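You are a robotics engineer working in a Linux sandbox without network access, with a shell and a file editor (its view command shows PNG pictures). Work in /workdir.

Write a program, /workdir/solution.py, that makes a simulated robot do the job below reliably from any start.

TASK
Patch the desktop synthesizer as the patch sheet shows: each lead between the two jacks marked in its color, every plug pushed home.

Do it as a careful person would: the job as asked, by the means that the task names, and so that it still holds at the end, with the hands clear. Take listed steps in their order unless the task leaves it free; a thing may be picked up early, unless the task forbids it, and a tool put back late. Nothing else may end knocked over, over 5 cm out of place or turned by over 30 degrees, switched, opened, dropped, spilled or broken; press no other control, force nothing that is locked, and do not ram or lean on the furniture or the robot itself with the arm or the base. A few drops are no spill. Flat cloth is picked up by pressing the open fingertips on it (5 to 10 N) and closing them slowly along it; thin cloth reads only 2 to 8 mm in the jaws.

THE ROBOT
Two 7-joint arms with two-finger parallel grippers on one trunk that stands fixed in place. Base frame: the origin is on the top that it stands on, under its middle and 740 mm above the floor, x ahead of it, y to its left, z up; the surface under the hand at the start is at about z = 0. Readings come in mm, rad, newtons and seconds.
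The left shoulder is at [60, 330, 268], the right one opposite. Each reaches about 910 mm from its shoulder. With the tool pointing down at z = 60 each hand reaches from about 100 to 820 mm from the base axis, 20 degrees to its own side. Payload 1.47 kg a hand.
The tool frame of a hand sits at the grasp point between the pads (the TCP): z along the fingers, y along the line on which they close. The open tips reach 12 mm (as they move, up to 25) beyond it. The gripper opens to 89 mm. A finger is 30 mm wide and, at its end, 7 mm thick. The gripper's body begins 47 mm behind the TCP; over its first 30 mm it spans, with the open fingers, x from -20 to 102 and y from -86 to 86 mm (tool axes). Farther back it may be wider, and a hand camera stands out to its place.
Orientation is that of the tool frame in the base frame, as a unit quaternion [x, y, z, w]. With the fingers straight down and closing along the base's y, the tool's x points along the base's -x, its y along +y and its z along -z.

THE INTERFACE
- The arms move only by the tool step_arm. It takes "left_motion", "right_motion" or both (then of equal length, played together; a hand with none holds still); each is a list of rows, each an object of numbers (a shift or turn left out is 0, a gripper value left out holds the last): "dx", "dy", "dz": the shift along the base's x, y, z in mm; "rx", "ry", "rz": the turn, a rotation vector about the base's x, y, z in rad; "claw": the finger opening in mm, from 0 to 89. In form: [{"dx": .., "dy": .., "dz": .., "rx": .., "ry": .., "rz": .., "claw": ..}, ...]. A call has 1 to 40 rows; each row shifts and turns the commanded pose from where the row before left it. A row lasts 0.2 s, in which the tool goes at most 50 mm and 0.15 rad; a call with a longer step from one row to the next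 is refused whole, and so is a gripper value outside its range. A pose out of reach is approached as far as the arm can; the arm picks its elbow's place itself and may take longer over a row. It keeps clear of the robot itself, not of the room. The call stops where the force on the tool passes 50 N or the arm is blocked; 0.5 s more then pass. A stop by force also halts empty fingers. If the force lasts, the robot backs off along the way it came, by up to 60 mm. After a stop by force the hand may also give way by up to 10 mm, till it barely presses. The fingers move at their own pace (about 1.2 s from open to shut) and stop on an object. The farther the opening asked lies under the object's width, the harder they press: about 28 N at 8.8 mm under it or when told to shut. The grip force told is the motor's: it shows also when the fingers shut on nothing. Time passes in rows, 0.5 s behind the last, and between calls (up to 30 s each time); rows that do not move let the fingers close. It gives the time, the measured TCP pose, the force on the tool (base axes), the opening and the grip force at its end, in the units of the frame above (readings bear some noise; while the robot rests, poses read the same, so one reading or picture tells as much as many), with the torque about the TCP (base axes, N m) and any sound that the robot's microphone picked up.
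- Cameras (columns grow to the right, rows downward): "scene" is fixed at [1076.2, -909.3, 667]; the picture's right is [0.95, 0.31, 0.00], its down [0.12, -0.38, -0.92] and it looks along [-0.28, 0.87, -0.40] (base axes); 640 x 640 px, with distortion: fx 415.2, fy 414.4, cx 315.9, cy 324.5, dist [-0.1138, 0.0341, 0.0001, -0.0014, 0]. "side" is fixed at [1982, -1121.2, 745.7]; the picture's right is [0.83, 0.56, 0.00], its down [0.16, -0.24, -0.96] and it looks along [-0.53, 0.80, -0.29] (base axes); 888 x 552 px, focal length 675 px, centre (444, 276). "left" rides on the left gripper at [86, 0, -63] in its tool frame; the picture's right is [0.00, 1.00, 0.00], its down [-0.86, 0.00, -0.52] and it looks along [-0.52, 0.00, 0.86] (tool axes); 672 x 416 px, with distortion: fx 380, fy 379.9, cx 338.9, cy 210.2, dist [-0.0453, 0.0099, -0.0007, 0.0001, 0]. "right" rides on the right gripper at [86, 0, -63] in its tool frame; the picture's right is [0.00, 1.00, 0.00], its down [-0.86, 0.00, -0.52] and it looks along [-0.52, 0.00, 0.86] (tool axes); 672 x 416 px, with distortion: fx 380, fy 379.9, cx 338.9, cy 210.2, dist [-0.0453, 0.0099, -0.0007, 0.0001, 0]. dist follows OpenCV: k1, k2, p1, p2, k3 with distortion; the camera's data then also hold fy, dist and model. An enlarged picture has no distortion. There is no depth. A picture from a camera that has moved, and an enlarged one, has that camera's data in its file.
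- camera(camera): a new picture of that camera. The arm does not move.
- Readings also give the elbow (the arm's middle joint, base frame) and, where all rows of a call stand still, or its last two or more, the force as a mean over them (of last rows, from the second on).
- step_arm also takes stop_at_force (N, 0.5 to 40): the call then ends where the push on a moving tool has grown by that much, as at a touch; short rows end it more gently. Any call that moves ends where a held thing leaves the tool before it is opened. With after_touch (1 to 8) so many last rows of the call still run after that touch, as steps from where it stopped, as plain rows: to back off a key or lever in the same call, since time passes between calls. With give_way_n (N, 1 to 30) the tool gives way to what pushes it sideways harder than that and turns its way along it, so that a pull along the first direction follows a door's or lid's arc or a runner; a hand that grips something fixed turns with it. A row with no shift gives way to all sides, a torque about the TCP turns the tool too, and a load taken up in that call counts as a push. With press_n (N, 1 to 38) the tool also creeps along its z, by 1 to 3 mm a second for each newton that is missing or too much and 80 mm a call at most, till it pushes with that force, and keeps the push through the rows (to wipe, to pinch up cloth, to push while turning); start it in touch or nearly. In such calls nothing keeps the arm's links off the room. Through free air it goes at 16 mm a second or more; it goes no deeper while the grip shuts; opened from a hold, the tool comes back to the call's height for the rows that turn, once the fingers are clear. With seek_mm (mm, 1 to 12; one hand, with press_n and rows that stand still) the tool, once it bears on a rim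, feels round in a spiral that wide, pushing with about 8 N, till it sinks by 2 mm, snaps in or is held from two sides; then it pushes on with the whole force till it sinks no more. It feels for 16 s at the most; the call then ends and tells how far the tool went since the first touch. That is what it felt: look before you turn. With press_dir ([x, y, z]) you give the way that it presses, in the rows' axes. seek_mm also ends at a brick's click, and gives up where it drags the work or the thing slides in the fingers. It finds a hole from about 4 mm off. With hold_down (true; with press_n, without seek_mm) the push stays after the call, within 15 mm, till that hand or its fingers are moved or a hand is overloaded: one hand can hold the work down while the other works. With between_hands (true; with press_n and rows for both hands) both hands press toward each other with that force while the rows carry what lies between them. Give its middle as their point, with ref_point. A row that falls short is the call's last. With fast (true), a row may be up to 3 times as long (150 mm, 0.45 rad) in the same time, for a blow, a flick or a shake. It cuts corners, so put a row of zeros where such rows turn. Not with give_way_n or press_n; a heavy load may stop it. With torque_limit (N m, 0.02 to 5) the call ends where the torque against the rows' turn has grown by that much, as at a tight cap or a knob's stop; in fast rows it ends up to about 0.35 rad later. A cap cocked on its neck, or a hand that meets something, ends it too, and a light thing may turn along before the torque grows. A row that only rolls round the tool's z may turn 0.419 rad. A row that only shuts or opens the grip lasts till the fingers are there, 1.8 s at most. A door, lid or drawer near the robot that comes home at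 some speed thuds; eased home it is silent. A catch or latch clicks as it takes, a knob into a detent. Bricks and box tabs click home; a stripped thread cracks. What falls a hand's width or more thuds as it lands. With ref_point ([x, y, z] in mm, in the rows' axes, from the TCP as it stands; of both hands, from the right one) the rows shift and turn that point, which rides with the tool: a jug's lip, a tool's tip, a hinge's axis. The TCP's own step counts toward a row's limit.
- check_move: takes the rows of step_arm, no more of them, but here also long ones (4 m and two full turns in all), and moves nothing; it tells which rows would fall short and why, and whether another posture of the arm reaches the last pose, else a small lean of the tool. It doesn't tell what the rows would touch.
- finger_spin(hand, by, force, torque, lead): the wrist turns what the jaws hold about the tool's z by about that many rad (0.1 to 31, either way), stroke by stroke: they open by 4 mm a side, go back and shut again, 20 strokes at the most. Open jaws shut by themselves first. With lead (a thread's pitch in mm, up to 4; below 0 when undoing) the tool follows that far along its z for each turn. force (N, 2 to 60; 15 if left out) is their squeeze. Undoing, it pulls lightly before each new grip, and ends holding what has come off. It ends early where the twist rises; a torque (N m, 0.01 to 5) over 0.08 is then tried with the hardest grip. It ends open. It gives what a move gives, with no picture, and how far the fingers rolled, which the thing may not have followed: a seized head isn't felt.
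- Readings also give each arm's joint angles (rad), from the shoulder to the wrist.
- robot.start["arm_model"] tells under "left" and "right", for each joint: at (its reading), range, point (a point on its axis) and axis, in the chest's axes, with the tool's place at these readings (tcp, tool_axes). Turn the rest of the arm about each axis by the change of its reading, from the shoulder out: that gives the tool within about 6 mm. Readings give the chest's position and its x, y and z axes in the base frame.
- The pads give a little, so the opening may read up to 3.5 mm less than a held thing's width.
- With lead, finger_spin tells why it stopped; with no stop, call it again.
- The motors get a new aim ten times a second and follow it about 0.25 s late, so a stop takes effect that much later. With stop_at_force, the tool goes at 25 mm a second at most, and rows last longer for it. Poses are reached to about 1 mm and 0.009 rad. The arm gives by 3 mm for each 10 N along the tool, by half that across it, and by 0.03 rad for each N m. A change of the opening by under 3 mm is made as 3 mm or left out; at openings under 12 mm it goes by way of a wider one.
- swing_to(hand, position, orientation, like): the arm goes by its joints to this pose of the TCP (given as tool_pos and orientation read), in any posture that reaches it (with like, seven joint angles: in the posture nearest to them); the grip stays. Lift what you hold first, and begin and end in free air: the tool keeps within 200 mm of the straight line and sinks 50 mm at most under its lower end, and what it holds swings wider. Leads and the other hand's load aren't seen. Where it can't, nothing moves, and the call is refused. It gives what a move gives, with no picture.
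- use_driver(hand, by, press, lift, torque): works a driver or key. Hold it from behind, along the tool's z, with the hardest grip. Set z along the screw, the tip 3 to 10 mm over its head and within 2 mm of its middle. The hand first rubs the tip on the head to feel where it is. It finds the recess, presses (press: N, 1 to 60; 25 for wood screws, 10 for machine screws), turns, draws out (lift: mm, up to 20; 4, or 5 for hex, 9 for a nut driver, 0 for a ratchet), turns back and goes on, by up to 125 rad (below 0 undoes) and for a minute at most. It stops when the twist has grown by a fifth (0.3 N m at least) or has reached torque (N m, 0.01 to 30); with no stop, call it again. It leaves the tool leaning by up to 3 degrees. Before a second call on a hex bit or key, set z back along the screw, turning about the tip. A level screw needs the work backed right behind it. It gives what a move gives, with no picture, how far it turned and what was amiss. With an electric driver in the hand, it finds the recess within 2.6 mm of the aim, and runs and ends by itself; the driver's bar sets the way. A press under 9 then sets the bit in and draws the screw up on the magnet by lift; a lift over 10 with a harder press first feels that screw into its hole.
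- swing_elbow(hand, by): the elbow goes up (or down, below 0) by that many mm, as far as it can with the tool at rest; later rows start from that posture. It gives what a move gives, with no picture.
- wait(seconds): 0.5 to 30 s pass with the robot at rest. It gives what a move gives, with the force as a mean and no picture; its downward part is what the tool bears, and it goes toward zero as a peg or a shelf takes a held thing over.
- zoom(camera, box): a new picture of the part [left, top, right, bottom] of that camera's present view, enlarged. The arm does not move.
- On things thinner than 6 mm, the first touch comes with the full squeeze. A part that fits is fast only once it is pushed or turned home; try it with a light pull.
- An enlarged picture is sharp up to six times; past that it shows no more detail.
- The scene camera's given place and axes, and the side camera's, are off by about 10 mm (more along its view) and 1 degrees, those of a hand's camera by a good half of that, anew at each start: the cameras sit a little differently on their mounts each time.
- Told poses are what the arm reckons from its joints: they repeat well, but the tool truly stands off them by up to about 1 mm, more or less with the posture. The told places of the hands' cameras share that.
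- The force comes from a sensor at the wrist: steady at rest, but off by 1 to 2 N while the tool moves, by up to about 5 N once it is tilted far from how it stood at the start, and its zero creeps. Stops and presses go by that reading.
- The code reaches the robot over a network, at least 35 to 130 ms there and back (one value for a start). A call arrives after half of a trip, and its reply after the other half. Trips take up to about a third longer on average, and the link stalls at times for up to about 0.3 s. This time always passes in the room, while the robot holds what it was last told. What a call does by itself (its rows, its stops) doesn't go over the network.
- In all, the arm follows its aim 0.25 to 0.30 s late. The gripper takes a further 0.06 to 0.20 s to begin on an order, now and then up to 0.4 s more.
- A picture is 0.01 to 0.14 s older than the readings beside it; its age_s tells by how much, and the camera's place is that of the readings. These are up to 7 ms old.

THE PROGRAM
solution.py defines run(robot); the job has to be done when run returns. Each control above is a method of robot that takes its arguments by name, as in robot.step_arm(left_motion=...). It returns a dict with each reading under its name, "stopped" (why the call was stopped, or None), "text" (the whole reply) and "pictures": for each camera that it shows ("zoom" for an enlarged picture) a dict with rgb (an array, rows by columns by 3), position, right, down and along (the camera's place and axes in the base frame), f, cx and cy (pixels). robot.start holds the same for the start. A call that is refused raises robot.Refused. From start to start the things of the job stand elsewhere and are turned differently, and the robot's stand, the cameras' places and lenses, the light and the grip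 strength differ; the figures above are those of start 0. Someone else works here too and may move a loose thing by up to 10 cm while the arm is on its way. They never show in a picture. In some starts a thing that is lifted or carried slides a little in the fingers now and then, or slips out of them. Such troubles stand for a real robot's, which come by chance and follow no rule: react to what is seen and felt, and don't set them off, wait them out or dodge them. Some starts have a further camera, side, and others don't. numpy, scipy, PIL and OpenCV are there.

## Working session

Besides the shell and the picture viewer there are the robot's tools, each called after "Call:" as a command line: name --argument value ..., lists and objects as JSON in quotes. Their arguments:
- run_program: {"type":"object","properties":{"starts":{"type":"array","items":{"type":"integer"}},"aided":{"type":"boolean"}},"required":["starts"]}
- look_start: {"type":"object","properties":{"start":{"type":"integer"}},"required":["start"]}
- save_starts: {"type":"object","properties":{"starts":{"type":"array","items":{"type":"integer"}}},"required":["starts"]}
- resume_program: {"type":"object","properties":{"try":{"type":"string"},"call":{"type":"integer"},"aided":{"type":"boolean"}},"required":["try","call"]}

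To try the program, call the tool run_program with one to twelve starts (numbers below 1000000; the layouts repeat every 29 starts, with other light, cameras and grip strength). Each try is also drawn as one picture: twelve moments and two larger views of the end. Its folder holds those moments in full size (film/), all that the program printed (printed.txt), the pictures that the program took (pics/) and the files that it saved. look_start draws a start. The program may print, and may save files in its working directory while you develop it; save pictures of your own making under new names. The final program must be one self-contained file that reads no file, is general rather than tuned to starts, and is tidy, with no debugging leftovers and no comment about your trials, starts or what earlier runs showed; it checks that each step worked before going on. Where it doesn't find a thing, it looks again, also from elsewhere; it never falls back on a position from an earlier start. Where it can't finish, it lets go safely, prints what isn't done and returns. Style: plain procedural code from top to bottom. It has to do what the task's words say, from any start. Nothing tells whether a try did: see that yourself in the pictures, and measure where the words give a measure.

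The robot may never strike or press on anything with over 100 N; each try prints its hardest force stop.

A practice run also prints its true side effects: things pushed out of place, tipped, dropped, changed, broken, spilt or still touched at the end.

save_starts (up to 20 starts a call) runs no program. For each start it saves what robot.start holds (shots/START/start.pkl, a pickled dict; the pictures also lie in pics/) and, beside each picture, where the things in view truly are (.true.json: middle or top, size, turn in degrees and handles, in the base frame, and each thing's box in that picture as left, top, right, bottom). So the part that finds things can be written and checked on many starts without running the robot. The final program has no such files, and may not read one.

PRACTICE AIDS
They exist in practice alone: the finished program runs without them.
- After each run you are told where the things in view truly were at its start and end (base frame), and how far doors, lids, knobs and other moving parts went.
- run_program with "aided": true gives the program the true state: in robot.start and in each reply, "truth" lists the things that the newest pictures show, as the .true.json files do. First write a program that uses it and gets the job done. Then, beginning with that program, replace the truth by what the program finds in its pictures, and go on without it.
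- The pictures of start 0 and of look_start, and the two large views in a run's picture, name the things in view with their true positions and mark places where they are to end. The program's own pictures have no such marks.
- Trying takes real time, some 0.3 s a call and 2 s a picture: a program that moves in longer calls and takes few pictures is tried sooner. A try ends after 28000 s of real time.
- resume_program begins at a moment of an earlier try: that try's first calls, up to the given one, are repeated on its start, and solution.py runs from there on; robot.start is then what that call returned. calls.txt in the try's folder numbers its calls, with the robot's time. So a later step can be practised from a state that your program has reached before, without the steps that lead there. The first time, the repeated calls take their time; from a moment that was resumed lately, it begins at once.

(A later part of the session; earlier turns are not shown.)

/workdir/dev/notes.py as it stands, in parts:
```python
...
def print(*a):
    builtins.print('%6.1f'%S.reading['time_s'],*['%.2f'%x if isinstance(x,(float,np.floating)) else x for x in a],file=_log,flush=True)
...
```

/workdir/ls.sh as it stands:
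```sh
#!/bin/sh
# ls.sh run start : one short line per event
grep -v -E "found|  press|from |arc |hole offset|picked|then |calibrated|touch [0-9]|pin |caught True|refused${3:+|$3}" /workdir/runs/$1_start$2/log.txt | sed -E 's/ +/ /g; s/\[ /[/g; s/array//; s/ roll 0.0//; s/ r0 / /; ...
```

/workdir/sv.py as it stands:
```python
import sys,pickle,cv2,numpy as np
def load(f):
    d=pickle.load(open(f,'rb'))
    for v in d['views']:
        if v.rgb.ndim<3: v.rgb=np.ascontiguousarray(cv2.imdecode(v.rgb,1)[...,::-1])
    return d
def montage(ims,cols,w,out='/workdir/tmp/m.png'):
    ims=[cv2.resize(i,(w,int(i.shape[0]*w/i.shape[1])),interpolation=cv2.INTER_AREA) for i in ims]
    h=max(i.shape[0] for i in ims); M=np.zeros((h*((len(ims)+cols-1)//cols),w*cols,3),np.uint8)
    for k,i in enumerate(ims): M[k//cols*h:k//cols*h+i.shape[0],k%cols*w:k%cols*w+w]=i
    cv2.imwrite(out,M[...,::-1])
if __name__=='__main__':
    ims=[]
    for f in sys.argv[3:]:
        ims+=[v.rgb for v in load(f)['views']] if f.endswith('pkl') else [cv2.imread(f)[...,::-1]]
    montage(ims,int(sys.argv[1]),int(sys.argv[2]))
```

Call:
run_program --starts '[32,34,35,36,37,38,39,40,41,42]' --aided true

```text
start 32: the program ran to its end; ended at 580 s after 337 calls; force stops 0; side effects: none; picture: runs/030_start32/film.png
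truly, at the start (base frame, mm): red mini lead middle [164.0, 129.0, 11.0]; red mini plug middle [10.0, 134.0, 14.0], turned 85.0 degrees; red mini plug middle [317.0, 122.0, 14.0], turned -95.0 degrees; orange mini lead middle [166.0, 192.0, 11.0]; orange mini plug middle [13.0, 198.0, 14.0], turned 85.0 degrees; orange mini plug middle [319.0, 186.0, 14.0], turned -95.0 degrees; yellow mini lead middle [165.0, -484.0, 11.0]; yellow mini plug middle [12.0, -484.0, 14.0], turned 88.0 degrees; yellow mini plug middle [318.0, -484.0, 14.0], turned -92.0 degrees; green mini lead middle [165.0, 160.0, 11.0]; green mini plug middle [11.0, 166.0, 14.0], turned 85.0 degrees; green mini plug middle [318.0, 154.0, 14.0], turned -95.0 degrees; blue mini lead middle [165.0, -548.0, 11.0]; blue mini plug middle [12.0, -548.0, 14.0], turned 88.0 degrees; blue mini plug middle [318.0, -548.0, 14.0], turned -92.0 degrees; purple mini lead middle [162.0, 96.0, 11.0]
truly, at the end (base frame, mm): red mini lead middle [164.0, 129.0, 11.0]; red mini plug middle [10.0, 134.0, 14.0], turned 85.0 degrees; red mini plug middle [317.0, 122.0, 14.0], turned -95.0 degrees; orange mini lead middle [166.0, 192.0, 11.0]; orange mini plug middle [13.0, 198.0, 14.0], turned 85.0 degrees; orange mini plug middle [319.0, 186.0, 14.0], turned -95.0 degrees; yellow mini lead middle [165.0, -484.0, 11.0]; yellow mini plug middle [11.0, -484.0, 14.0], turned 89.0 degrees; yellow mini plug middle [319.0, -484.0, 14.0], turned -91.0 degrees; green mini lead middle [165.0, 160.0, 11.0]; green mini plug middle [11.0, 166.0, 14.0], turned 85.0 degrees; green mini plug middle [318.0, 154.0, 14.0], turned -95.0 degrees; blue mini lead middle [167.0, -128.0, 65.0]; blue mini plug middle [230.0, -204.0, 57.0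], turned 147.0 degrees; blue mini plug middle [112.0, -3.0, 7.0], turned -22.0 degrees; purple mini lead middle [162.0, 96.0, 11.0]

start 34: the program ran to its end; ended at 494 s after 312 calls; force stops 0; side effects: none; picture: runs/030_start34/film.png
truly, at the start (base frame, mm): red mini lead middle [483.0, -295.0, 11.0]; red mini plug middle [637.0, -297.0, 14.0], turned -93.0 degrees; red mini plug middle [330.0, -294.0, 14.0], turned 87.0 degrees; orange mini lead middle [482.0, -359.0, 11.0]; orange mini plug middle [636.0, -361.0, 14.0], turned -93.0 degrees; orange mini plug middle [329.0, -358.0, 14.0], turned 87.0 degrees; yellow mini lead middle [485.0, 334.0, 11.0]; yellow mini plug middle [638.0, 334.0, 14.0], turned -92.0 degrees; green mini lead middle [483.0, -327.0, 11.0]; green mini plug middle [636.0, -329.0, 14.0], turned -93.0 degrees; green mini plug middle [329.0, -326.0, 14.0], turned 87.0 degrees; blue mini lead middle [485.0, 398.0, 11.0]; blue mini plug middle [638.0, 398.0, 14.0], turned -92.0 degrees; purple mini lead middle [484.0, -263.0, 11.0]; purple mini plug middle [637.0, -265.0, 14.0], turned -93.0 degrees; purple mini plug middle [330.0, -262.0, 14.0], turned 87.0 degrees
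truly, at the end (base frame, mm): red mini lead middle [426.0, -143.0, 144.0]; red mini plug middle [398.0, -121.0, 57.0], turned -27.0 degrees; red mini plug middle [460.0, -178.0, 57.0], turned 89.0 degrees; orange mini lead middle [463.0, -144.0, 69.0]; orange mini plug middle [401.0, -68.0, 58.0], turned -72.0 degrees; orange mini plug middle [576.0, -220.0, 8.0], turned 115.0 degrees; yellow mini lead middle [485.0, 334.0, 11.0]; yellow mini plug middle [638.0, 334.0, 14.0], turned -92.0 degrees; yellow mini plug middle [332.0, 334.0, 14.0], turned 88.0 degrees; green mini lead middle [483.0, -327.0, 11.0]; green mini plug middle [636.0, -329.0, 14.0], turned -92.0 degrees; green mini plug middle [329.0, -326.0, 14.0], turned 88.0 degrees; blue mini lead middle [485.0, 398.0, 11.0]; blue mini plug middle [638.0, 398.0, 14.0], turned -92.0 degrees; blue mini plug middle [332.0, 398.0, 14.0], turned 88.0 degrees; purple mini lead middle [484.0, -263.0, 11.0]

start 35: the program ran to its end; ended at 504 s after 323 calls; force stops 0; side effects: none; picture: runs/030_start35/film.png
truly, at the start (base frame, mm): red mini plug middle [303.0, 123.0, 14.0], turned -93.0 degrees; orange mini plug middle [303.0, 187.0, 14.0], turned -92.0 degrees; yellow mini lead middle [165.0, -484.0, 11.0]; yellow mini plug middle [318.0, -484.0, 14.0], turned -92.0 degrees; green mini plug middle [303.0, 155.0, 14.0], turned -92.0 degrees; blue mini lead middle [165.0, -548.0, 11.0]; purple mini plug middle [303.0, 91.0, 14.0], turned -92.0 degrees; pink mini lead middle [165.0, -516.0, 11.0]; white mini lead middle [165.0, -452.0, 11.0]; white mini plug middle [318.0, -452.0, 14.0], turned -93.0 degrees; patch sheet middle [463.0, -174.0, 133.0], turned -85.0 degrees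; desktop synthesizer middle [240.0, -179.0, 31.0], turned -91.0 degrees; left lead board middle [150.0, 139.0, 4.0], turned -90.0 degrees
truly, at the end (base frame, mm): red mini lead middle [150.0, 123.0, 11.0]; red mini plug middle [-4.0, 122.0, 14.0], turned 88.0 degrees; red mini plug middle [303.0, 123.0, 14.0], turned -93.0 degrees; orange mini lead middle [150.0, 187.0, 11.0]; orange mini plug middle [303.0, 187.0, 14.0], turned -92.0 degrees; yellow mini lead middle [165.0, -484.0, 11.0]; yellow mini plug middle [11.0, -484.0, 14.0], turned 90.0 degrees; yellow mini plug middle [318.0, -484.0, 14.0], turned -90.0 degrees; green mini lead middle [150.0, 155.0, 11.0]; green mini plug middle [-4.0, 154.0, 14.0], turned 88.0 degrees; green mini plug middle [303.0, 155.0, 14.0], turned -92.0 degrees; blue mini lead middle [165.0, -548.0, 10.0]; blue mini plug middle [11.0, -548.0, 14.0], turned 88.0 degrees; blue mini plug middle [318.0, -548.0, 14.0], turned -92.0 degrees; purple mini lead middle [150.0, 91.0, 11.0]; purple mini plug middle [-4.0, 90.0, 14.0], turned 88.0 degrees

start 36: the program ran to its end; ended at 522 s after 338 calls; force stops 0; side effects: none; picture: runs/030_start36/film.png
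truly, at the start (base frame, mm): red mini lead middle [485.0, -274.0, 11.0]; red mini plug middle [638.0, -274.0, 14.0], turned -93.0 degrees; red mini plug middle [332.0, -274.0, 14.0], turned 87.0 degrees; orange mini lead middle [485.0, -338.0, 11.0]; orange mini plug middle [638.0, -338.0, 14.0], turned -92.0 degrees; orange mini plug middle [332.0, -338.0, 14.0], turned 88.0 degrees; yellow mini lead middle [485.0, 334.0, 11.0]; yellow mini plug middle [638.0, 334.0, 14.0], turned -92.0 degrees; yellow mini plug middle [332.0, 334.0, 14.0], turned 88.0 degrees; green mini lead middle [485.0, -306.0, 11.0]; green mini plug middle [638.0, -306.0, 14.0], turned -93.0 degrees; green mini plug middle [332.0, -306.0, 14.0], turned 87.0 degrees; blue mini lead middle [485.0, 398.0, 11.0]; blue mini plug middle [638.0, 398.0, 14.0], turned -92.0 degrees; blue mini plug middle [332.0, 398.0, 14.0], turned 88.0 degrees; purple mini lead middle [485.0, -242.0, 11.0]
truly, at the end (base frame, mm): red mini lead middle [425.0, -142.0, 143.0]; red mini plug middle [406.0, -113.0, 57.0], turned -79.0 degrees; red mini plug middle [460.0, -176.0, 57.0], turned 82.0 degrees; orange mini lead middle [416.0, -37.0, 83.0]; orange mini plug middle [469.0, -123.0, 57.0], turned 120.0 degrees; orange mini plug middle [449.0, 70.0, 56.0], turned -61.0 degrees; yellow mini lead middle [485.0, 334.0, 11.0]; yellow mini plug middle [638.0, 334.0, 14.0], turned -92.0 degrees; yellow mini plug middle [332.0, 334.0, 14.0], turned 88.0 degrees; green mini lead middle [485.0, -306.0, 11.0]; green mini plug middle [639.0, -306.0, 14.0], turned -91.0 degrees; green mini plug middle [331.0, -306.0, 14.0], turned 88.0 degrees; blue mini lead middle [485.0, 398.0, 11.0]; blue mini plug middle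 [638.0, 398.0, 14.0], turned -92.0 degrees; blue mini plug middle [332.0, 398.0, 14.0], turned 88.0 degrees; purple mini lead middle [485.0, -242.0, 11.0]

start 37: the program ran to its end; ended at 533 s after 350 calls; force stops 0; side effects: skiff lead white is still touched; picture: runs/030_start37/film.png
truly, at the start (base frame, mm): red mini lead middle [148.0, 127.0, 11.0]; red mini plug middle [-5.0, 131.0, 14.0], turned 86.0 degrees; red mini plug middle [302.0, 122.0, 14.0], turned -94.0 degrees; orange mini lead middle [150.0, 190.0, 11.0]; orange mini plug middle [-3.0, 195.0, 14.0], turned 86.0 degrees; orange mini plug middle [304.0, 186.0, 14.0], turned -94.0 degrees; yellow mini lead middle [165.0, -484.0, 11.0]; yellow mini plug middle [318.0, -484.0, 14.0], turned -92.0 degrees; green mini lead middle [149.0, 159.0, 11.0]; green mini plug middle [-4.0, 163.0, 14.0], turned 86.0 degrees; green mini plug middle [303.0, 154.0, 14.0], turned -94.0 degrees; blue mini lead middle [165.0, -548.0, 11.0]; blue mini plug middle [11.0, -548.0, 14.0], turned 88.0 degrees; blue mini plug middle [318.0, -548.0, 14.0], turned -92.0 degrees; purple mini lead middle [148.0, 94.0, 11.0]; purple mini plug middle [-6.0, 99.0, 14.0], turned 86.0 degrees
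truly, at the end (base frame, mm): red mini lead middle [148.0, 127.0, 11.0]; red mini plug middle [-5.0, 131.0, 14.0], turned 86.0 degrees; red mini plug middle [302.0, 122.0, 14.0], turned -94.0 degrees; orange mini lead middle [150.0, 190.0, 11.0]; orange mini plug middle [-3.0, 195.0, 14.0], turned 86.0 degrees; orange mini plug middle [304.0, 186.0, 14.0], turned -94.0 degrees; yellow mini lead middle [165.0, -485.0, 11.0]; yellow mini plug middle [318.0, -486.0, 14.0], turned -91.0 degrees; green mini lead middle [149.0, 159.0, 11.0]; green mini plug middle [-4.0, 163.0, 14.0], turned 86.0 degrees; green mini plug middle [303.0, 154.0, 14.0], turned -94.0 degrees; blue mini lead middle [165.0, -549.0, 11.0]; blue mini plug middle [11.0, -548.0, 14.0], turned 89.0 degrees; blue mini plug middle [318.0, -549.0, 14.0], turned -91.0 degrees; purple mini lead middle [148.0, 94.0, 11.0]; purple mini plug middle [-6.0, 99.0, 14.0], turned 86.0 degrees

start 38: the program ran to its end; ended at 526 s after 319 calls; force stops 0; side effects: none; picture: runs/030_start38/film.png
truly, at the start (base frame, mm): red mini lead middle [156.0, 139.0, 11.0]; red mini plug middle [3.0, 148.0, 14.0], turned 84.0 degrees; red mini plug middle [309.0, 129.0, 14.0], turned -96.0 degrees; orange mini lead middle [160.0, 203.0, 11.0]; orange mini plug middle [7.0, 212.0, 14.0], turned 84.0 degrees; orange mini plug middle [313.0, 193.0, 14.0], turned -96.0 degrees; yellow mini lead middle [165.0, -484.0, 11.0]; yellow mini plug middle [11.0, -484.0, 14.0], turned 88.0 degrees; yellow mini plug middle [318.0, -484.0, 14.0], turned -92.0 degrees; green mini lead middle [158.0, 171.0, 11.0]; green mini plug middle [5.0, 180.0, 14.0], turned 84.0 degrees; green mini plug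 middle [311.0, 161.0, 14.0], turned -96.0 degrees; blue mini lead middle [165.0, -548.0, 11.0]; blue mini plug middle [11.0, -548.0, 14.0], turned 88.0 degrees; blue mini plug middle [318.0, -548.0, 14.0], turned -92.0 degrees; purple mini lead middle [154.0, 107.0, 11.0]
truly, at the end (base frame, mm): red mini lead middle [156.0, 139.0, 11.0]; red mini plug middle [3.0, 148.0, 14.0], turned 84.0 degrees; red mini plug middle [309.0, 129.0, 14.0], turned -96.0 degrees; orange mini lead middle [160.0, 203.0, 11.0]; orange mini plug middle [7.0, 212.0, 14.0], turned 84.0 degrees; orange mini plug middle [313.0, 193.0, 14.0], turned -96.0 degrees; yellow mini lead middle [165.0, -484.0, 11.0]; yellow mini plug middle [11.0, -484.0, 14.0], turned 89.0 degrees; yellow mini plug middle [318.0, -484.0, 14.0], turned -91.0 degrees; green mini lead middle [158.0, 171.0, 11.0]; green mini plug middle [5.0, 180.0, 14.0], turned 84.0 degrees; green mini plug middle [311.0, 161.0, 14.0], turned -96.0 degrees; blue mini lead middle [165.0, -548.0, 11.0]; blue mini plug middle [11.0, -548.0, 14.0], turned 89.0 degrees; blue mini plug middle [318.0, -548.0, 14.0], turned -92.0 degrees; purple mini lead middle [154.0, 107.0, 11.0]

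start 39: the program ran to its end; ended at 519 s after 317 calls; force stops 0; side effects: none; picture: runs/030_start39/film.png
truly, at the start (base frame, mm): red mini lead middle [481.0, -289.0, 11.0]; red mini plug middle [634.0, -287.0, 14.0], turned -92.0 degrees; red mini plug middle [327.0, -290.0, 14.0], turned 88.0 degrees; orange mini lead middle [481.0, -353.0, 11.0]; orange mini plug middle [635.0, -351.0, 14.0], turned -92.0 degrees; orange mini plug middle [328.0, -354.0, 14.0], turned 88.0 degrees; yellow mini lead middle [485.0, 334.0, 11.0]; yellow mini plug middle [638.0, 334.0, 14.0], turned -92.0 degrees; yellow mini plug middle [332.0, 334.0, 14.0], turned 88.0 degrees; green mini lead middle [481.0, -321.0, 11.0]; green mini plug middle [635.0, -319.0, 14.0], turned -92.0 degrees; green mini plug middle [328.0, -322.0, 14.0], turned 88.0 degrees; blue mini lead middle [485.0, 398.0, 11.0]; blue mini plug middle [638.0, 398.0, 14.0], turned -92.0 degrees; blue mini plug middle [332.0, 398.0, 14.0], turned 88.0 degrees; purple mini lead middle [481.0, -257.0, 11.0]
truly, at the end (base frame, mm): red mini lead middle [505.0, -108.0, 122.0]; red mini plug middle [447.0, -116.0, 57.0], turned -62.0 degrees; red mini plug middle [517.0, -162.0, 57.0], turned 58.0 degrees; orange mini lead middle [484.0, -147.0, 77.0]; orange mini plug middle [441.0, -63.0, 57.0], turned -63.0 degrees; orange mini plug middle [588.0, -188.0, 8.0], turned 115.0 degrees; yellow mini lead middle [485.0, 334.0, 11.0]; yellow mini plug middle [638.0, 334.0, 14.0], turned -92.0 degrees; yellow mini plug middle [332.0, 334.0, 14.0], turned 88.0 degrees; green mini lead middle [481.0, -321.0, 11.0]; green mini plug middle [635.0, -319.0, 14.0], turned -91.0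 degrees; green mini plug middle [328.0, -322.0, 14.0], turned 89.0 degrees; blue mini lead middle [485.0, 398.0, 11.0]; blue mini plug middle [638.0, 398.0, 14.0], turned -92.0 degrees; blue mini plug middle [332.0, 398.0, 14.0], turned 88.0 degrees; purple mini lead middle [481.0, -257.0, 11.0]

start 40: the program ran to its end; ended at 573 s after 317 calls; force stops 0; side effects: none; picture: runs/030_start40/film.png
truly, at the start (base frame, mm): red mini lead middle [497.0, -279.0, 11.0]; red mini plug middle [650.0, -279.0, 14.0], turned -93.0 degrees; red mini plug middle [343.0, -279.0, 14.0], turned 87.0 degrees; orange mini lead middle [497.0, -343.0, 11.0]; orange mini plug middle [650.0, -343.0, 14.0], turned -92.0 degrees; orange mini plug middle [343.0, -343.0, 14.0], turned 88.0 degrees; yellow mini lead middle [485.0, 335.0, 11.0]; yellow mini plug middle [639.0, 341.0, 14.0], turned -90.0 degrees; yellow mini plug middle [332.0, 330.0, 14.0], turned 90.0 degrees; green mini lead middle [497.0, -311.0, 11.0]; green mini plug middle [650.0, -311.0, 14.0], turned -93.0 degrees; green mini plug middle [343.0, -311.0, 14.0], turned 87.0 degrees; blue mini lead middle [483.0, 399.0, 11.0]; blue mini plug middle [636.0, 405.0, 14.0], turned -90.0 degrees; blue mini plug middle [330.0, 394.0, 14.0], turned 90.0 degrees; purple mini lead middle [497.0, -247.0, 11.0]
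truly, at the end (base frame, mm): red mini lead middle [495.0, -134.0, 115.0]; red mini plug middle [435.0, -121.0, 57.0], turned -64.0 degrees; red mini plug middle [503.0, -169.0, 57.0], turned 55.0 degrees; orange mini lead middle [463.0, -17.0, 74.0]; orange mini plug middle [447.0, 130.0, 56.0], turned -2.0 degrees; orange mini plug middle [498.0, -115.0, 57.0], turned 134.0 degrees; yellow mini lead middle [485.0, 335.0, 11.0]; yellow mini plug middle [639.0, 341.0, 14.0], turned -90.0 degrees; yellow mini plug middle [332.0, 330.0, 14.0], turned 90.0 degrees; green mini lead middle [497.0, -311.0, 11.0]; green mini plug middle [650.0, -311.0, 14.0], turned -92.0 degrees; green mini plug middle [343.0, -311.0, 14.0], turned 88.0 degrees; blue mini lead middle [483.0, 399.0, 11.0]; blue mini plug middle [636.0, 405.0, 14.0], turned -90.0 degrees; blue mini plug middle [330.0, 394.0, 14.0], turned 90.0 degrees; purple mini lead middle [497.0, -247.0, 11.0]

start 41: the program ran to its end; ended at 509 s after 314 calls; force stops 0; side effects: none; picture: runs/030_start41/film.png
truly, at the start (base frame, mm): red mini lead middle [164.0, 448.0, 11.0]; red mini plug middle [11.0, 447.0, 14.0], turned 88.0 degrees; red mini plug middle [318.0, 448.0, 14.0], turned -92.0 degrees; orange mini lead middle [164.0, 511.0, 11.0]; orange mini plug middle [10.0, 511.0, 14.0], turned 88.0 degrees; orange mini plug middle [317.0, 512.0, 14.0], turned -92.0 degrees; yellow mini lead middle [165.0, -184.0, 11.0]; yellow mini plug middle [12.0, -184.0, 14.0], turned 88.0 degrees; yellow mini plug middle [318.0, -184.0, 14.0], turned -92.0 degrees; green mini lead middle [164.0, 480.0, 11.0]; green mini plug middle [10.0, 479.0, 14.0], turned 88.0 degrees; green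 mini plug middle [317.0, 480.0, 14.0], turned -92.0 degrees; blue mini lead middle [165.0, -248.0, 11.0]; blue mini plug middle [12.0, -248.0, 14.0], turned 88.0 degrees; blue mini plug middle [318.0, -248.0, 14.0], turned -92.0 degrees; purple mini lead middle [164.0, 415.0, 11.0]
truly, at the end (base frame, mm): red mini lead middle [193.0, 283.0, 104.0]; red mini plug middle [260.0, 258.0, 57.0], turned 47.0 degrees; red mini plug middle [200.0, 317.0, 57.0], turned -174.0 degrees; orange mini lead middle [164.0, 511.0, 11.0]; orange mini plug middle [10.0, 511.0, 14.0], turned 89.0 degrees; orange mini plug middle [317.0, 512.0, 14.0], turned -91.0 degrees; yellow mini lead middle [165.0, -184.0, 11.0]; yellow mini plug middle [12.0, -184.0, 14.0], turned 88.0 degrees; yellow mini plug middle [318.0, -184.0, 14.0], turned -92.0 degrees; green mini lead middle [164.0, 480.0, 11.0]; green mini plug middle [10.0, 479.0, 14.0], turned 89.0 degrees; green mini plug middle [318.0, 480.0, 14.0], turned -91.0 degrees; blue mini lead middle [165.0, -248.0, 11.0]; blue mini plug middle [12.0, -248.0, 14.0], turned 88.0 degrees; blue mini plug middle [318.0, -248.0, 14.0], turned -92.0 degrees; purple mini lead middle [164.0, 415.0, 11.0]

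start 42: the program ran to its end; ended at 586 s after 347 calls; force stops 0; side effects: skiff lead blue is still touched; picture: runs/030_start42/film.png
truly, at the start (base frame, mm): red mini lead middle [149.0, 143.0, 11.0]; red mini plug middle [302.0, 138.0, 14.0], turned -95.0 degrees; orange mini lead middle [151.0, 207.0, 11.0]; orange mini plug middle [-2.0, 213.0, 14.0], turned 85.0 degrees; orange mini plug middle [304.0, 202.0, 14.0], turned -95.0 degrees; yellow mini lead middle [165.0, -484.0, 11.0]; yellow mini plug middle [11.0, -484.0, 14.0], turned 88.0 degrees; yellow mini plug middle [318.0, -484.0, 14.0], turned -92.0 degrees; green mini lead middle [150.0, 175.0, 11.0]; green mini plug middle [-3.0, 181.0, 14.0], turned 85.0 degrees; green mini plug middle [303.0, 170.0, 14.0], turned -95.0 degrees; blue mini lead middle [165.0, -548.0, 11.0]; blue mini plug middle [11.0, -548.0, 14.0], turned 88.0 degrees; blue mini plug middle [318.0, -548.0, 14.0], turned -92.0 degrees; purple mini lead middle [148.0, 111.0, 11.0]; purple mini plug middle [-6.0, 117.0, 14.0], turned 85.0 degrees
truly, at the end (base frame, mm): red mini lead middle [149.0, 143.0, 11.0]; red mini plug middle [-5.0, 149.0, 14.0], turned 85.0 degrees; red mini plug middle [302.0, 138.0, 14.0], turned -95.0 degrees; orange mini lead middle [151.0, 207.0, 11.0]; orange mini plug middle [-2.0, 213.0, 14.0], turned 85.0 degrees; orange mini plug middle [304.0, 202.0, 14.0], turned -95.0 degrees; yellow mini lead middle [165.0, -485.0, 11.0]; yellow mini plug middle [11.0, -484.0, 14.0], turned 89.0 degrees; yellow mini plug middle [318.0, -484.0, 14.0], turned -90.0 degrees; green mini lead middle [150.0, 175.0, 11.0]; green mini plug middle [-3.0, 181.0, 14.0],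 turned 85.0 degrees; green mini plug middle [303.0, 170.0, 14.0], turned -95.0 degrees; blue mini lead middle [167.0, -299.0, 113.0]; blue mini plug middle [140.0, -370.0, 20.0], turned 56.0 degrees; blue mini plug middle [215.0, -223.0, 57.0], turned -124.0 degrees; purple mini lead middle [148.0, 111.0, 11.0]
```

```bash
cd /workdir; for s in 32 34 35 36 37 38 39 40 41 42; do echo "## $s"; ./ls.sh 030 $s ' == |rock|sideways|seen' | cut -c1-130; done
```

```text
## 32
159 white move right 6.73 [([279., 129])]
226 white r j18 5 t55 yaw 20 H 345 rest [13 -130 -41] -140
341 white l j15 0 t55 yaw -140 H 135 
433 blue r j11 4 t55 r-16 yaw 60 H 345 rest [-148 -132 -41] -150
580 enough
## 34
177 red r j1 1 t55 yaw -180 H 345 rest [-14 -164 -41] -30
301 red r j2 0 t55 yaw 20 H 135 
382 orange r j5 2 t55 yaw 20 H 345 rest [-230 -157 -41] -130
493 enough
## 35
161 white move right 8.39 [([269., 140])]
190 white r j15 7 t66 r17 yaw 100 H 345 rest [-132 -130 -41] -160
207 touched at [0 -0 3]
211 ! the fingers got no good hold of the plug (10 mm)
243 ! no way to take a plug of the white lead
285 white r j15 7 t66 yaw 100 H 400 rest [-132 -130 -41] -160
308 white move right 8.69 [([328., 136])]
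330 touched at [-0 -0 0]
356 white r j15 7 t55 yaw 160 H 345 rest [272 18 -41] 20
374 white r j15 6 t55 r17 yaw 100 H 345 rest [-132 -130 -41] -160
401 touched at [-0 -0 1]
504 enough
## 36
170 red r j1 1 t55 yaw -180 H 345 rest [-14 -164 -41] -30
202 touched at [0 -0 -0]
323 red r j2 0 t55 yaw 20 H 135 
402 orange r j4 2 t55 r17 yaw -140 H 365 rest [69 -30 9] 7
521 enough
## 37
162 white move right 7.89 [([289., 126])]
203 touched at [0 0 1]
206 ! the fingers got no good hold of the plug (9 mm)
255 white move right 7.89 [([288., 126])]
311 white r j15 6 t55 yaw 140 H 345 rest [282 -19 -41] 10
413 white r j18 2 t66 r-16 yaw 20 H 135 
422 white move right 5.64 roll -0 [([272., 18])]
436 touched at [0 0 3]
440 ! the fingers got no good hold of the plug (8 mm)
472 white move right 7.14 [([272., 18])]
488 white move right 8.34 [([-145., -30])]
499 touched at [-0 -0 4]
503 ! the fingers got no good hold of the plug (0 mm)
533 enough
## 38
166 white move right 7.05 [([284., 108])]
229 white r j15 5 t55 yaw 80 H 345 rest [-132 -130 -41] -160
356 white r j18 2 t55 yaw 20 H 150 
374 white move left 4.38 [([-132., -130])]
425 white r j18 2 t55 yaw 20 H 150 
525 enough
## 39
171 red r j1 1 t55 yaw 140 H 345 rest [-14 -164 -41] -30
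224 red r j1 1 t54 yaw 140 H 345 rest [-14 -164 -41] -30
325 red r j2 0 t55 yaw 20 H 135 
406 orange r j5 2 t55 yaw 20 H 345 rest [-230 -157 -41] -130
519 enough
## 40
187 red r j1 1 t55 yaw 140 H 345 rest [-14 -164 -41] -30
241 red r j1 1 t55 yaw 140 H 345 rest [-14 -164 -41] -30
352 red r j2 0 t55 yaw 20 H 135 
440 orange r j4 2 t55 r-17 yaw -140 H 365 rest [69 -30 9] 7
572 enough
## 41
211 red move left 6.81 [([-345., 106])]
247 touched at [0 -0 0]
273 red l j1 4 t66 yaw 100 H 345 rest [-14 -164 -41] -30
401 red r j2 0 t55 yaw -40 H 135 
508 enough
## 42
158 white move right 7.95 [([281., 110])]
225 white r j15 6 t55 yaw 120 H 345 rest [282 -19 -41] 10
326 white r j18 1 t55 r-16 yaw 20 H 135 
334 white move right 5.60 [([272., 18])]
379 white r j18 2 t66 yaw 20 H 135 
456 blue r j11 15 t55 yaw 140 H 345 rest [224 -132 -41] -30
586 enough
```

```bash
cd /workdir && for s in 35 37 42; do echo "## $s"; grep -E "plan|then|seen|touched|picked|lead:|check" runs/030_start$s/log.txt | sed -E 's/ +/ /g; s/\[ /[/g; s/array//' | cut -c1-130; done; ls runs/030_start37 runs/030_start37/views
```

```text
## 35
 161.0 plan white move right 8.39 roll 0.0 [([269., 140.])]
 190.1 seen 0.92 [270.5 78.5 -35.9] yaw 91 dip 3 off 1 
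 190.1 plan white r j15 7.8 t66 r17 yaw 100 H 345 rest [-132 -130 -41] -160
 207.9 touched at [0.1 -0.4 3.1]
 210.2 picked F [0.8 0.3 0.3] w10.4
 211.4 The white lead: the fingers got no good hold of the plug (10.4 mm)
 243.0 The white lead: no way to take a plug of the white lead
 285.9 plan white r j15 7.3 t66 r0 yaw 100 H 400 rest [-132 -130 -41] -160
 308.2 seen 0.92 [268.4 79.9 -37.2] yaw 90 dip 1 off 3 
 308.2 plan white move right 8.69 roll 0.0 [([328., 136.])]
 330.1 touched at [-0.2 -0. 0.9]
 332.3 picked F [1.4 -0.1 -0.4] w11.2
 356.9 plan white r j15 7.0 t55 r0 yaw 160 H 345 rest [272 18 -41] 20
 374.2 seen 0.89 [328.1 134.6 -42.2] yaw 81 dip 8 off 2 
 374.2 plan white r j15 6.7 t55 r17 yaw 100 H 345 rest [-132 -130 -41] -160
 401.1 touched at [-0.3 -0.8 1.1]
 403.3 picked F [1.4 -0.1 -0.2] w12.0
## 37
 162.3 plan white move right 7.89 roll 0.0 [([289., 126.])]
 191.9 seen 0.93 [286.3 64.8 -34.8] yaw 87 dip 2 off 1 
 191.9 then r j15 8.0 t66 r17 yaw 140 H 345 rest [282 -19 -41] 10
 203.3 touched at [0.3 0. 1.8]
 205.5 picked F [0.4 0.4 -0.2] w9.6
 206.8 The white lead: the fingers got no good hold of the plug (9.6 mm)
 255.3 plan white move right 7.89 roll 0.0 [([288., 126.])]
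 274.0 seen 0.93 [285.6 64.9 -34.6] yaw 87 dip 0 off 0 
 274.0 then move right 8.43 roll 0.0 [([288., 126.])]
 286.9 picked F [0.7 0.2 0. ] w11.2
 311.1 plan white r j15 6.8 t55 r0 yaw 140 H 345 rest [282 -19 -41] 10
 325.0 seen 0.92 [288.5 125.1 -40.5] yaw 87 dip 2 off 1 
 325.0 then r j15 6.8 t55 r0 yaw 140 H 345 rest [282 -19 -41] 10
 337.0 picked F [0.7 -0.1 0. ] w11.2
 413.6 plan white r j18 2.8 t66 r-16 yaw 20 H 135 
 422.9 seen 0.89 [256.6 -34.9 -39.8] yaw 65 dip 17 off 29 
 422.9 plan white move right 5.64 roll -0.0 [([272., 18.])]
 436.6 touched at [0.6 0.1 3.5]
 438.9 picked F [1.1 -0.1 0.4] w8.8
 440.1 The white lead: the fingers got no good hold of the plug (8.8 mm)
 472.4 plan white move right 7.14 roll 0.0 [([272., 18.])]
 488.7 seen 0.91 [256. -35.1 -40.8] yaw 63 dip -3 off 3 
 488.7 plan white move right 8.34 roll 0.0 [([-145., -30.])]
 499.1 touched at [-0.2 -0.5 4.5]
 501.3 picked F [1.2 -1.2 4.2] w0.0
 503.1 The white lead: the fingers got no good hold of the plug (0.0 mm)
## 42
 158.3 plan white move right 7.95 roll 0.0 [([281., 110.])]
 188.6 seen 0.92 [275.5 48.2 -33.8] yaw 84 dip 1 off 1 
 188.6 then move right 8.65 roll 0.0 [([281., 110.])]
 201.5 picked F [0.2 0.2 0. ] w11.2
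 225.4 plan white r j15 6.8 t55 r0 yaw 120 H 345 rest [282 -19 -41] 10
 238.2 seen 0.90 [282. 108.3 -40.4] yaw 84 dip 6 off 1 
 238.2 then r j15 6.7 t55 r0 yaw 120 H 345 rest [282 -19 -41] 10
 249.0 picked F [-0.8 -0.1 -1.6] w11.2
 326.3 plan white r j18 1.8 t55 r-16 yaw 20 H 135 
 334.7 seen 0.90 [278.4 -44.7 -33.7] yaw 41 dip 4 off 27 
 334.7 plan white move right 5.60 roll 0.0 [([272., 18.])]
 356.2 picked F [-0.7 -0.8 0.9] w11.2
 379.8 plan white r j18 2.5 t66 r0 yaw 20 H 135 
 393.4 seen 0.93 [275.7 16. -28. ] yaw 43 dip 24 off 13 
 393.4 then r j18 2.3 t66 r0 yaw 20 H 135 
 401.8 picked F [0.1 0.3 -0.1] w11.5
 456.9 plan blue r j11 15.9 t55 r0 yaw 140 H 345 rest [224 -132 -41] -30
 484.2 seen 0.88 [370.9 38.5 -35.6] yaw 84 dip -1 off 1 err [-1.9 0. 0.9] 1 deg
 484.2 then r j11 16.0 t54 r0 yaw 140 H 345 rest [224 -132 -41] -30
 505.9 picked F [-0.9 0.1 -2. ] w11.2
runs/030_start37:
calls.txt
film
film.png
log.txt
pics
printed.txt
s0206_fail_white.jpg
s0311_white.jpg
s0413_white.jpg
s0440_fail_white.jpg
s0503_fail_white.jpg
solution.py
views

runs/030_start37/views:
0137_search.pkl
0162_search.pkl
0191_plug.pkl
0239_search.pkl
0255_search.pkl
0274_plug.pkl
0325_plug.pkl
0378_tip.pkl
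0422_plug.pkl
0472_search.pkl
0488_plug.pkl
0533_search.pkl
tables.pkl
```

View /workdir/runs/030_start37/film.png

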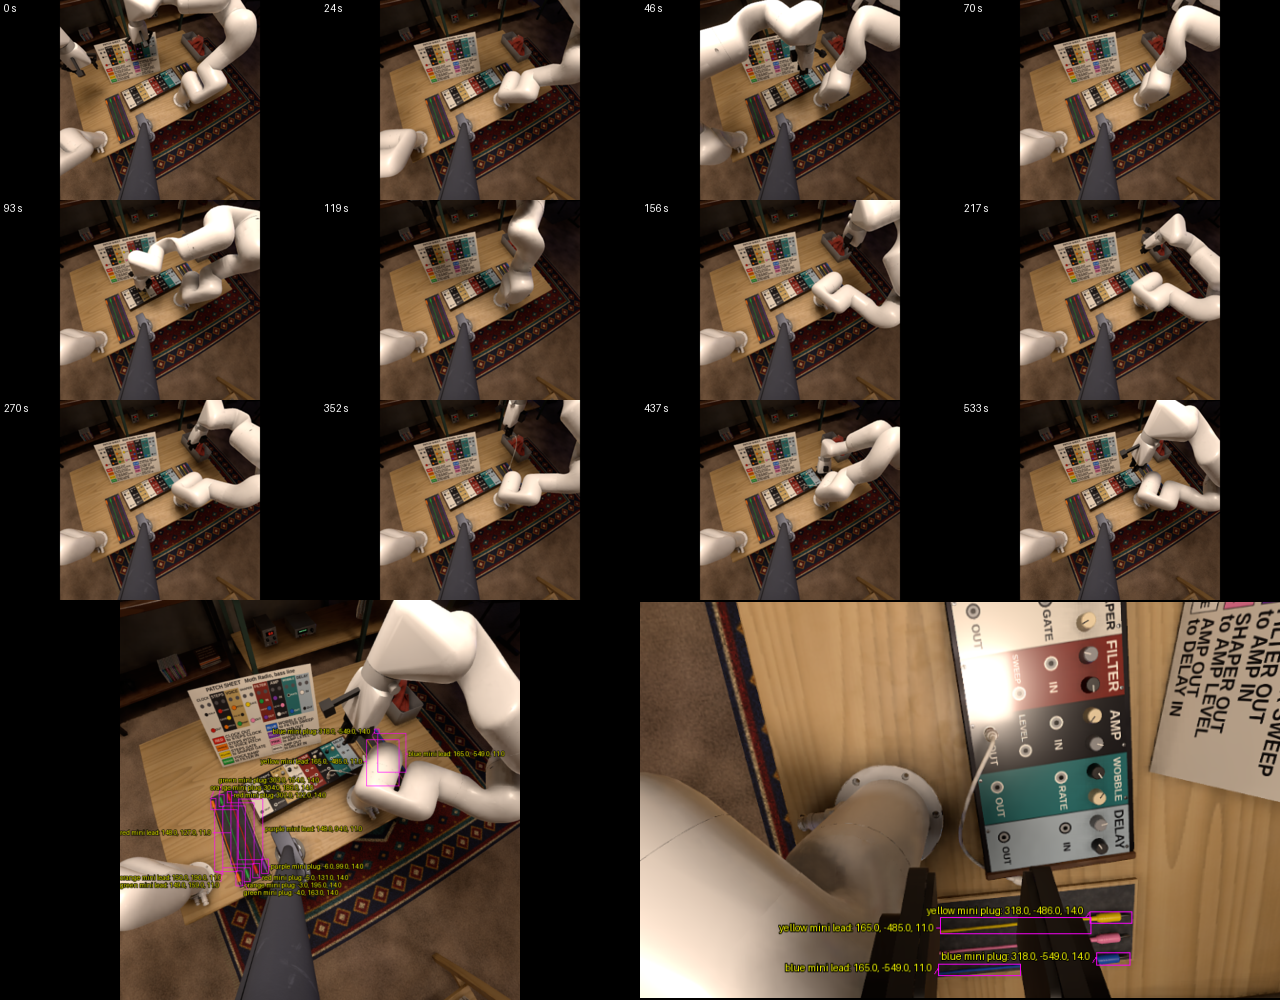

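```bash
cd /workdir && python3 - <<'EOF'
import json,glob,numpy as np,pickle
L=pickle.load(open('tmp/layouts.pkl','rb')) if 0 else None
for s in (1,3,4,6,8,13,0):
    T={}
    for f in glob.glob(f'shots/{s}/pics/*.true.json'):
        d=json.load(open(f)); d=d if isinstance(d,list) else d.get('things',d)
        for t in d:
            if 'board' in t['name'] or 'synth' in t['name']: T[t['name']]=t
    print(s,{k:(v.get('centre') or v.get('middle'),v.get('size'),v.get('turn') or v.get('yaw')) for k,v in T.items()})
EOF
python3 sv.py 3 500 runs/030_start37/views/0191_plug.pkl runs/030_start37/views/0422_plug.pkl
```

```text
1 {}
3 {}
4 {}
6 {}
8 {}
13 {'desktop synthesizer': ([235.0, -183.0, 31.0], [450.0, 162.0, 62.0], -84.0), 'left lead board': ([149.0, 159.0, 4.0], [122.0, 370.0, 8.0], -92.0)}
0 {}
```

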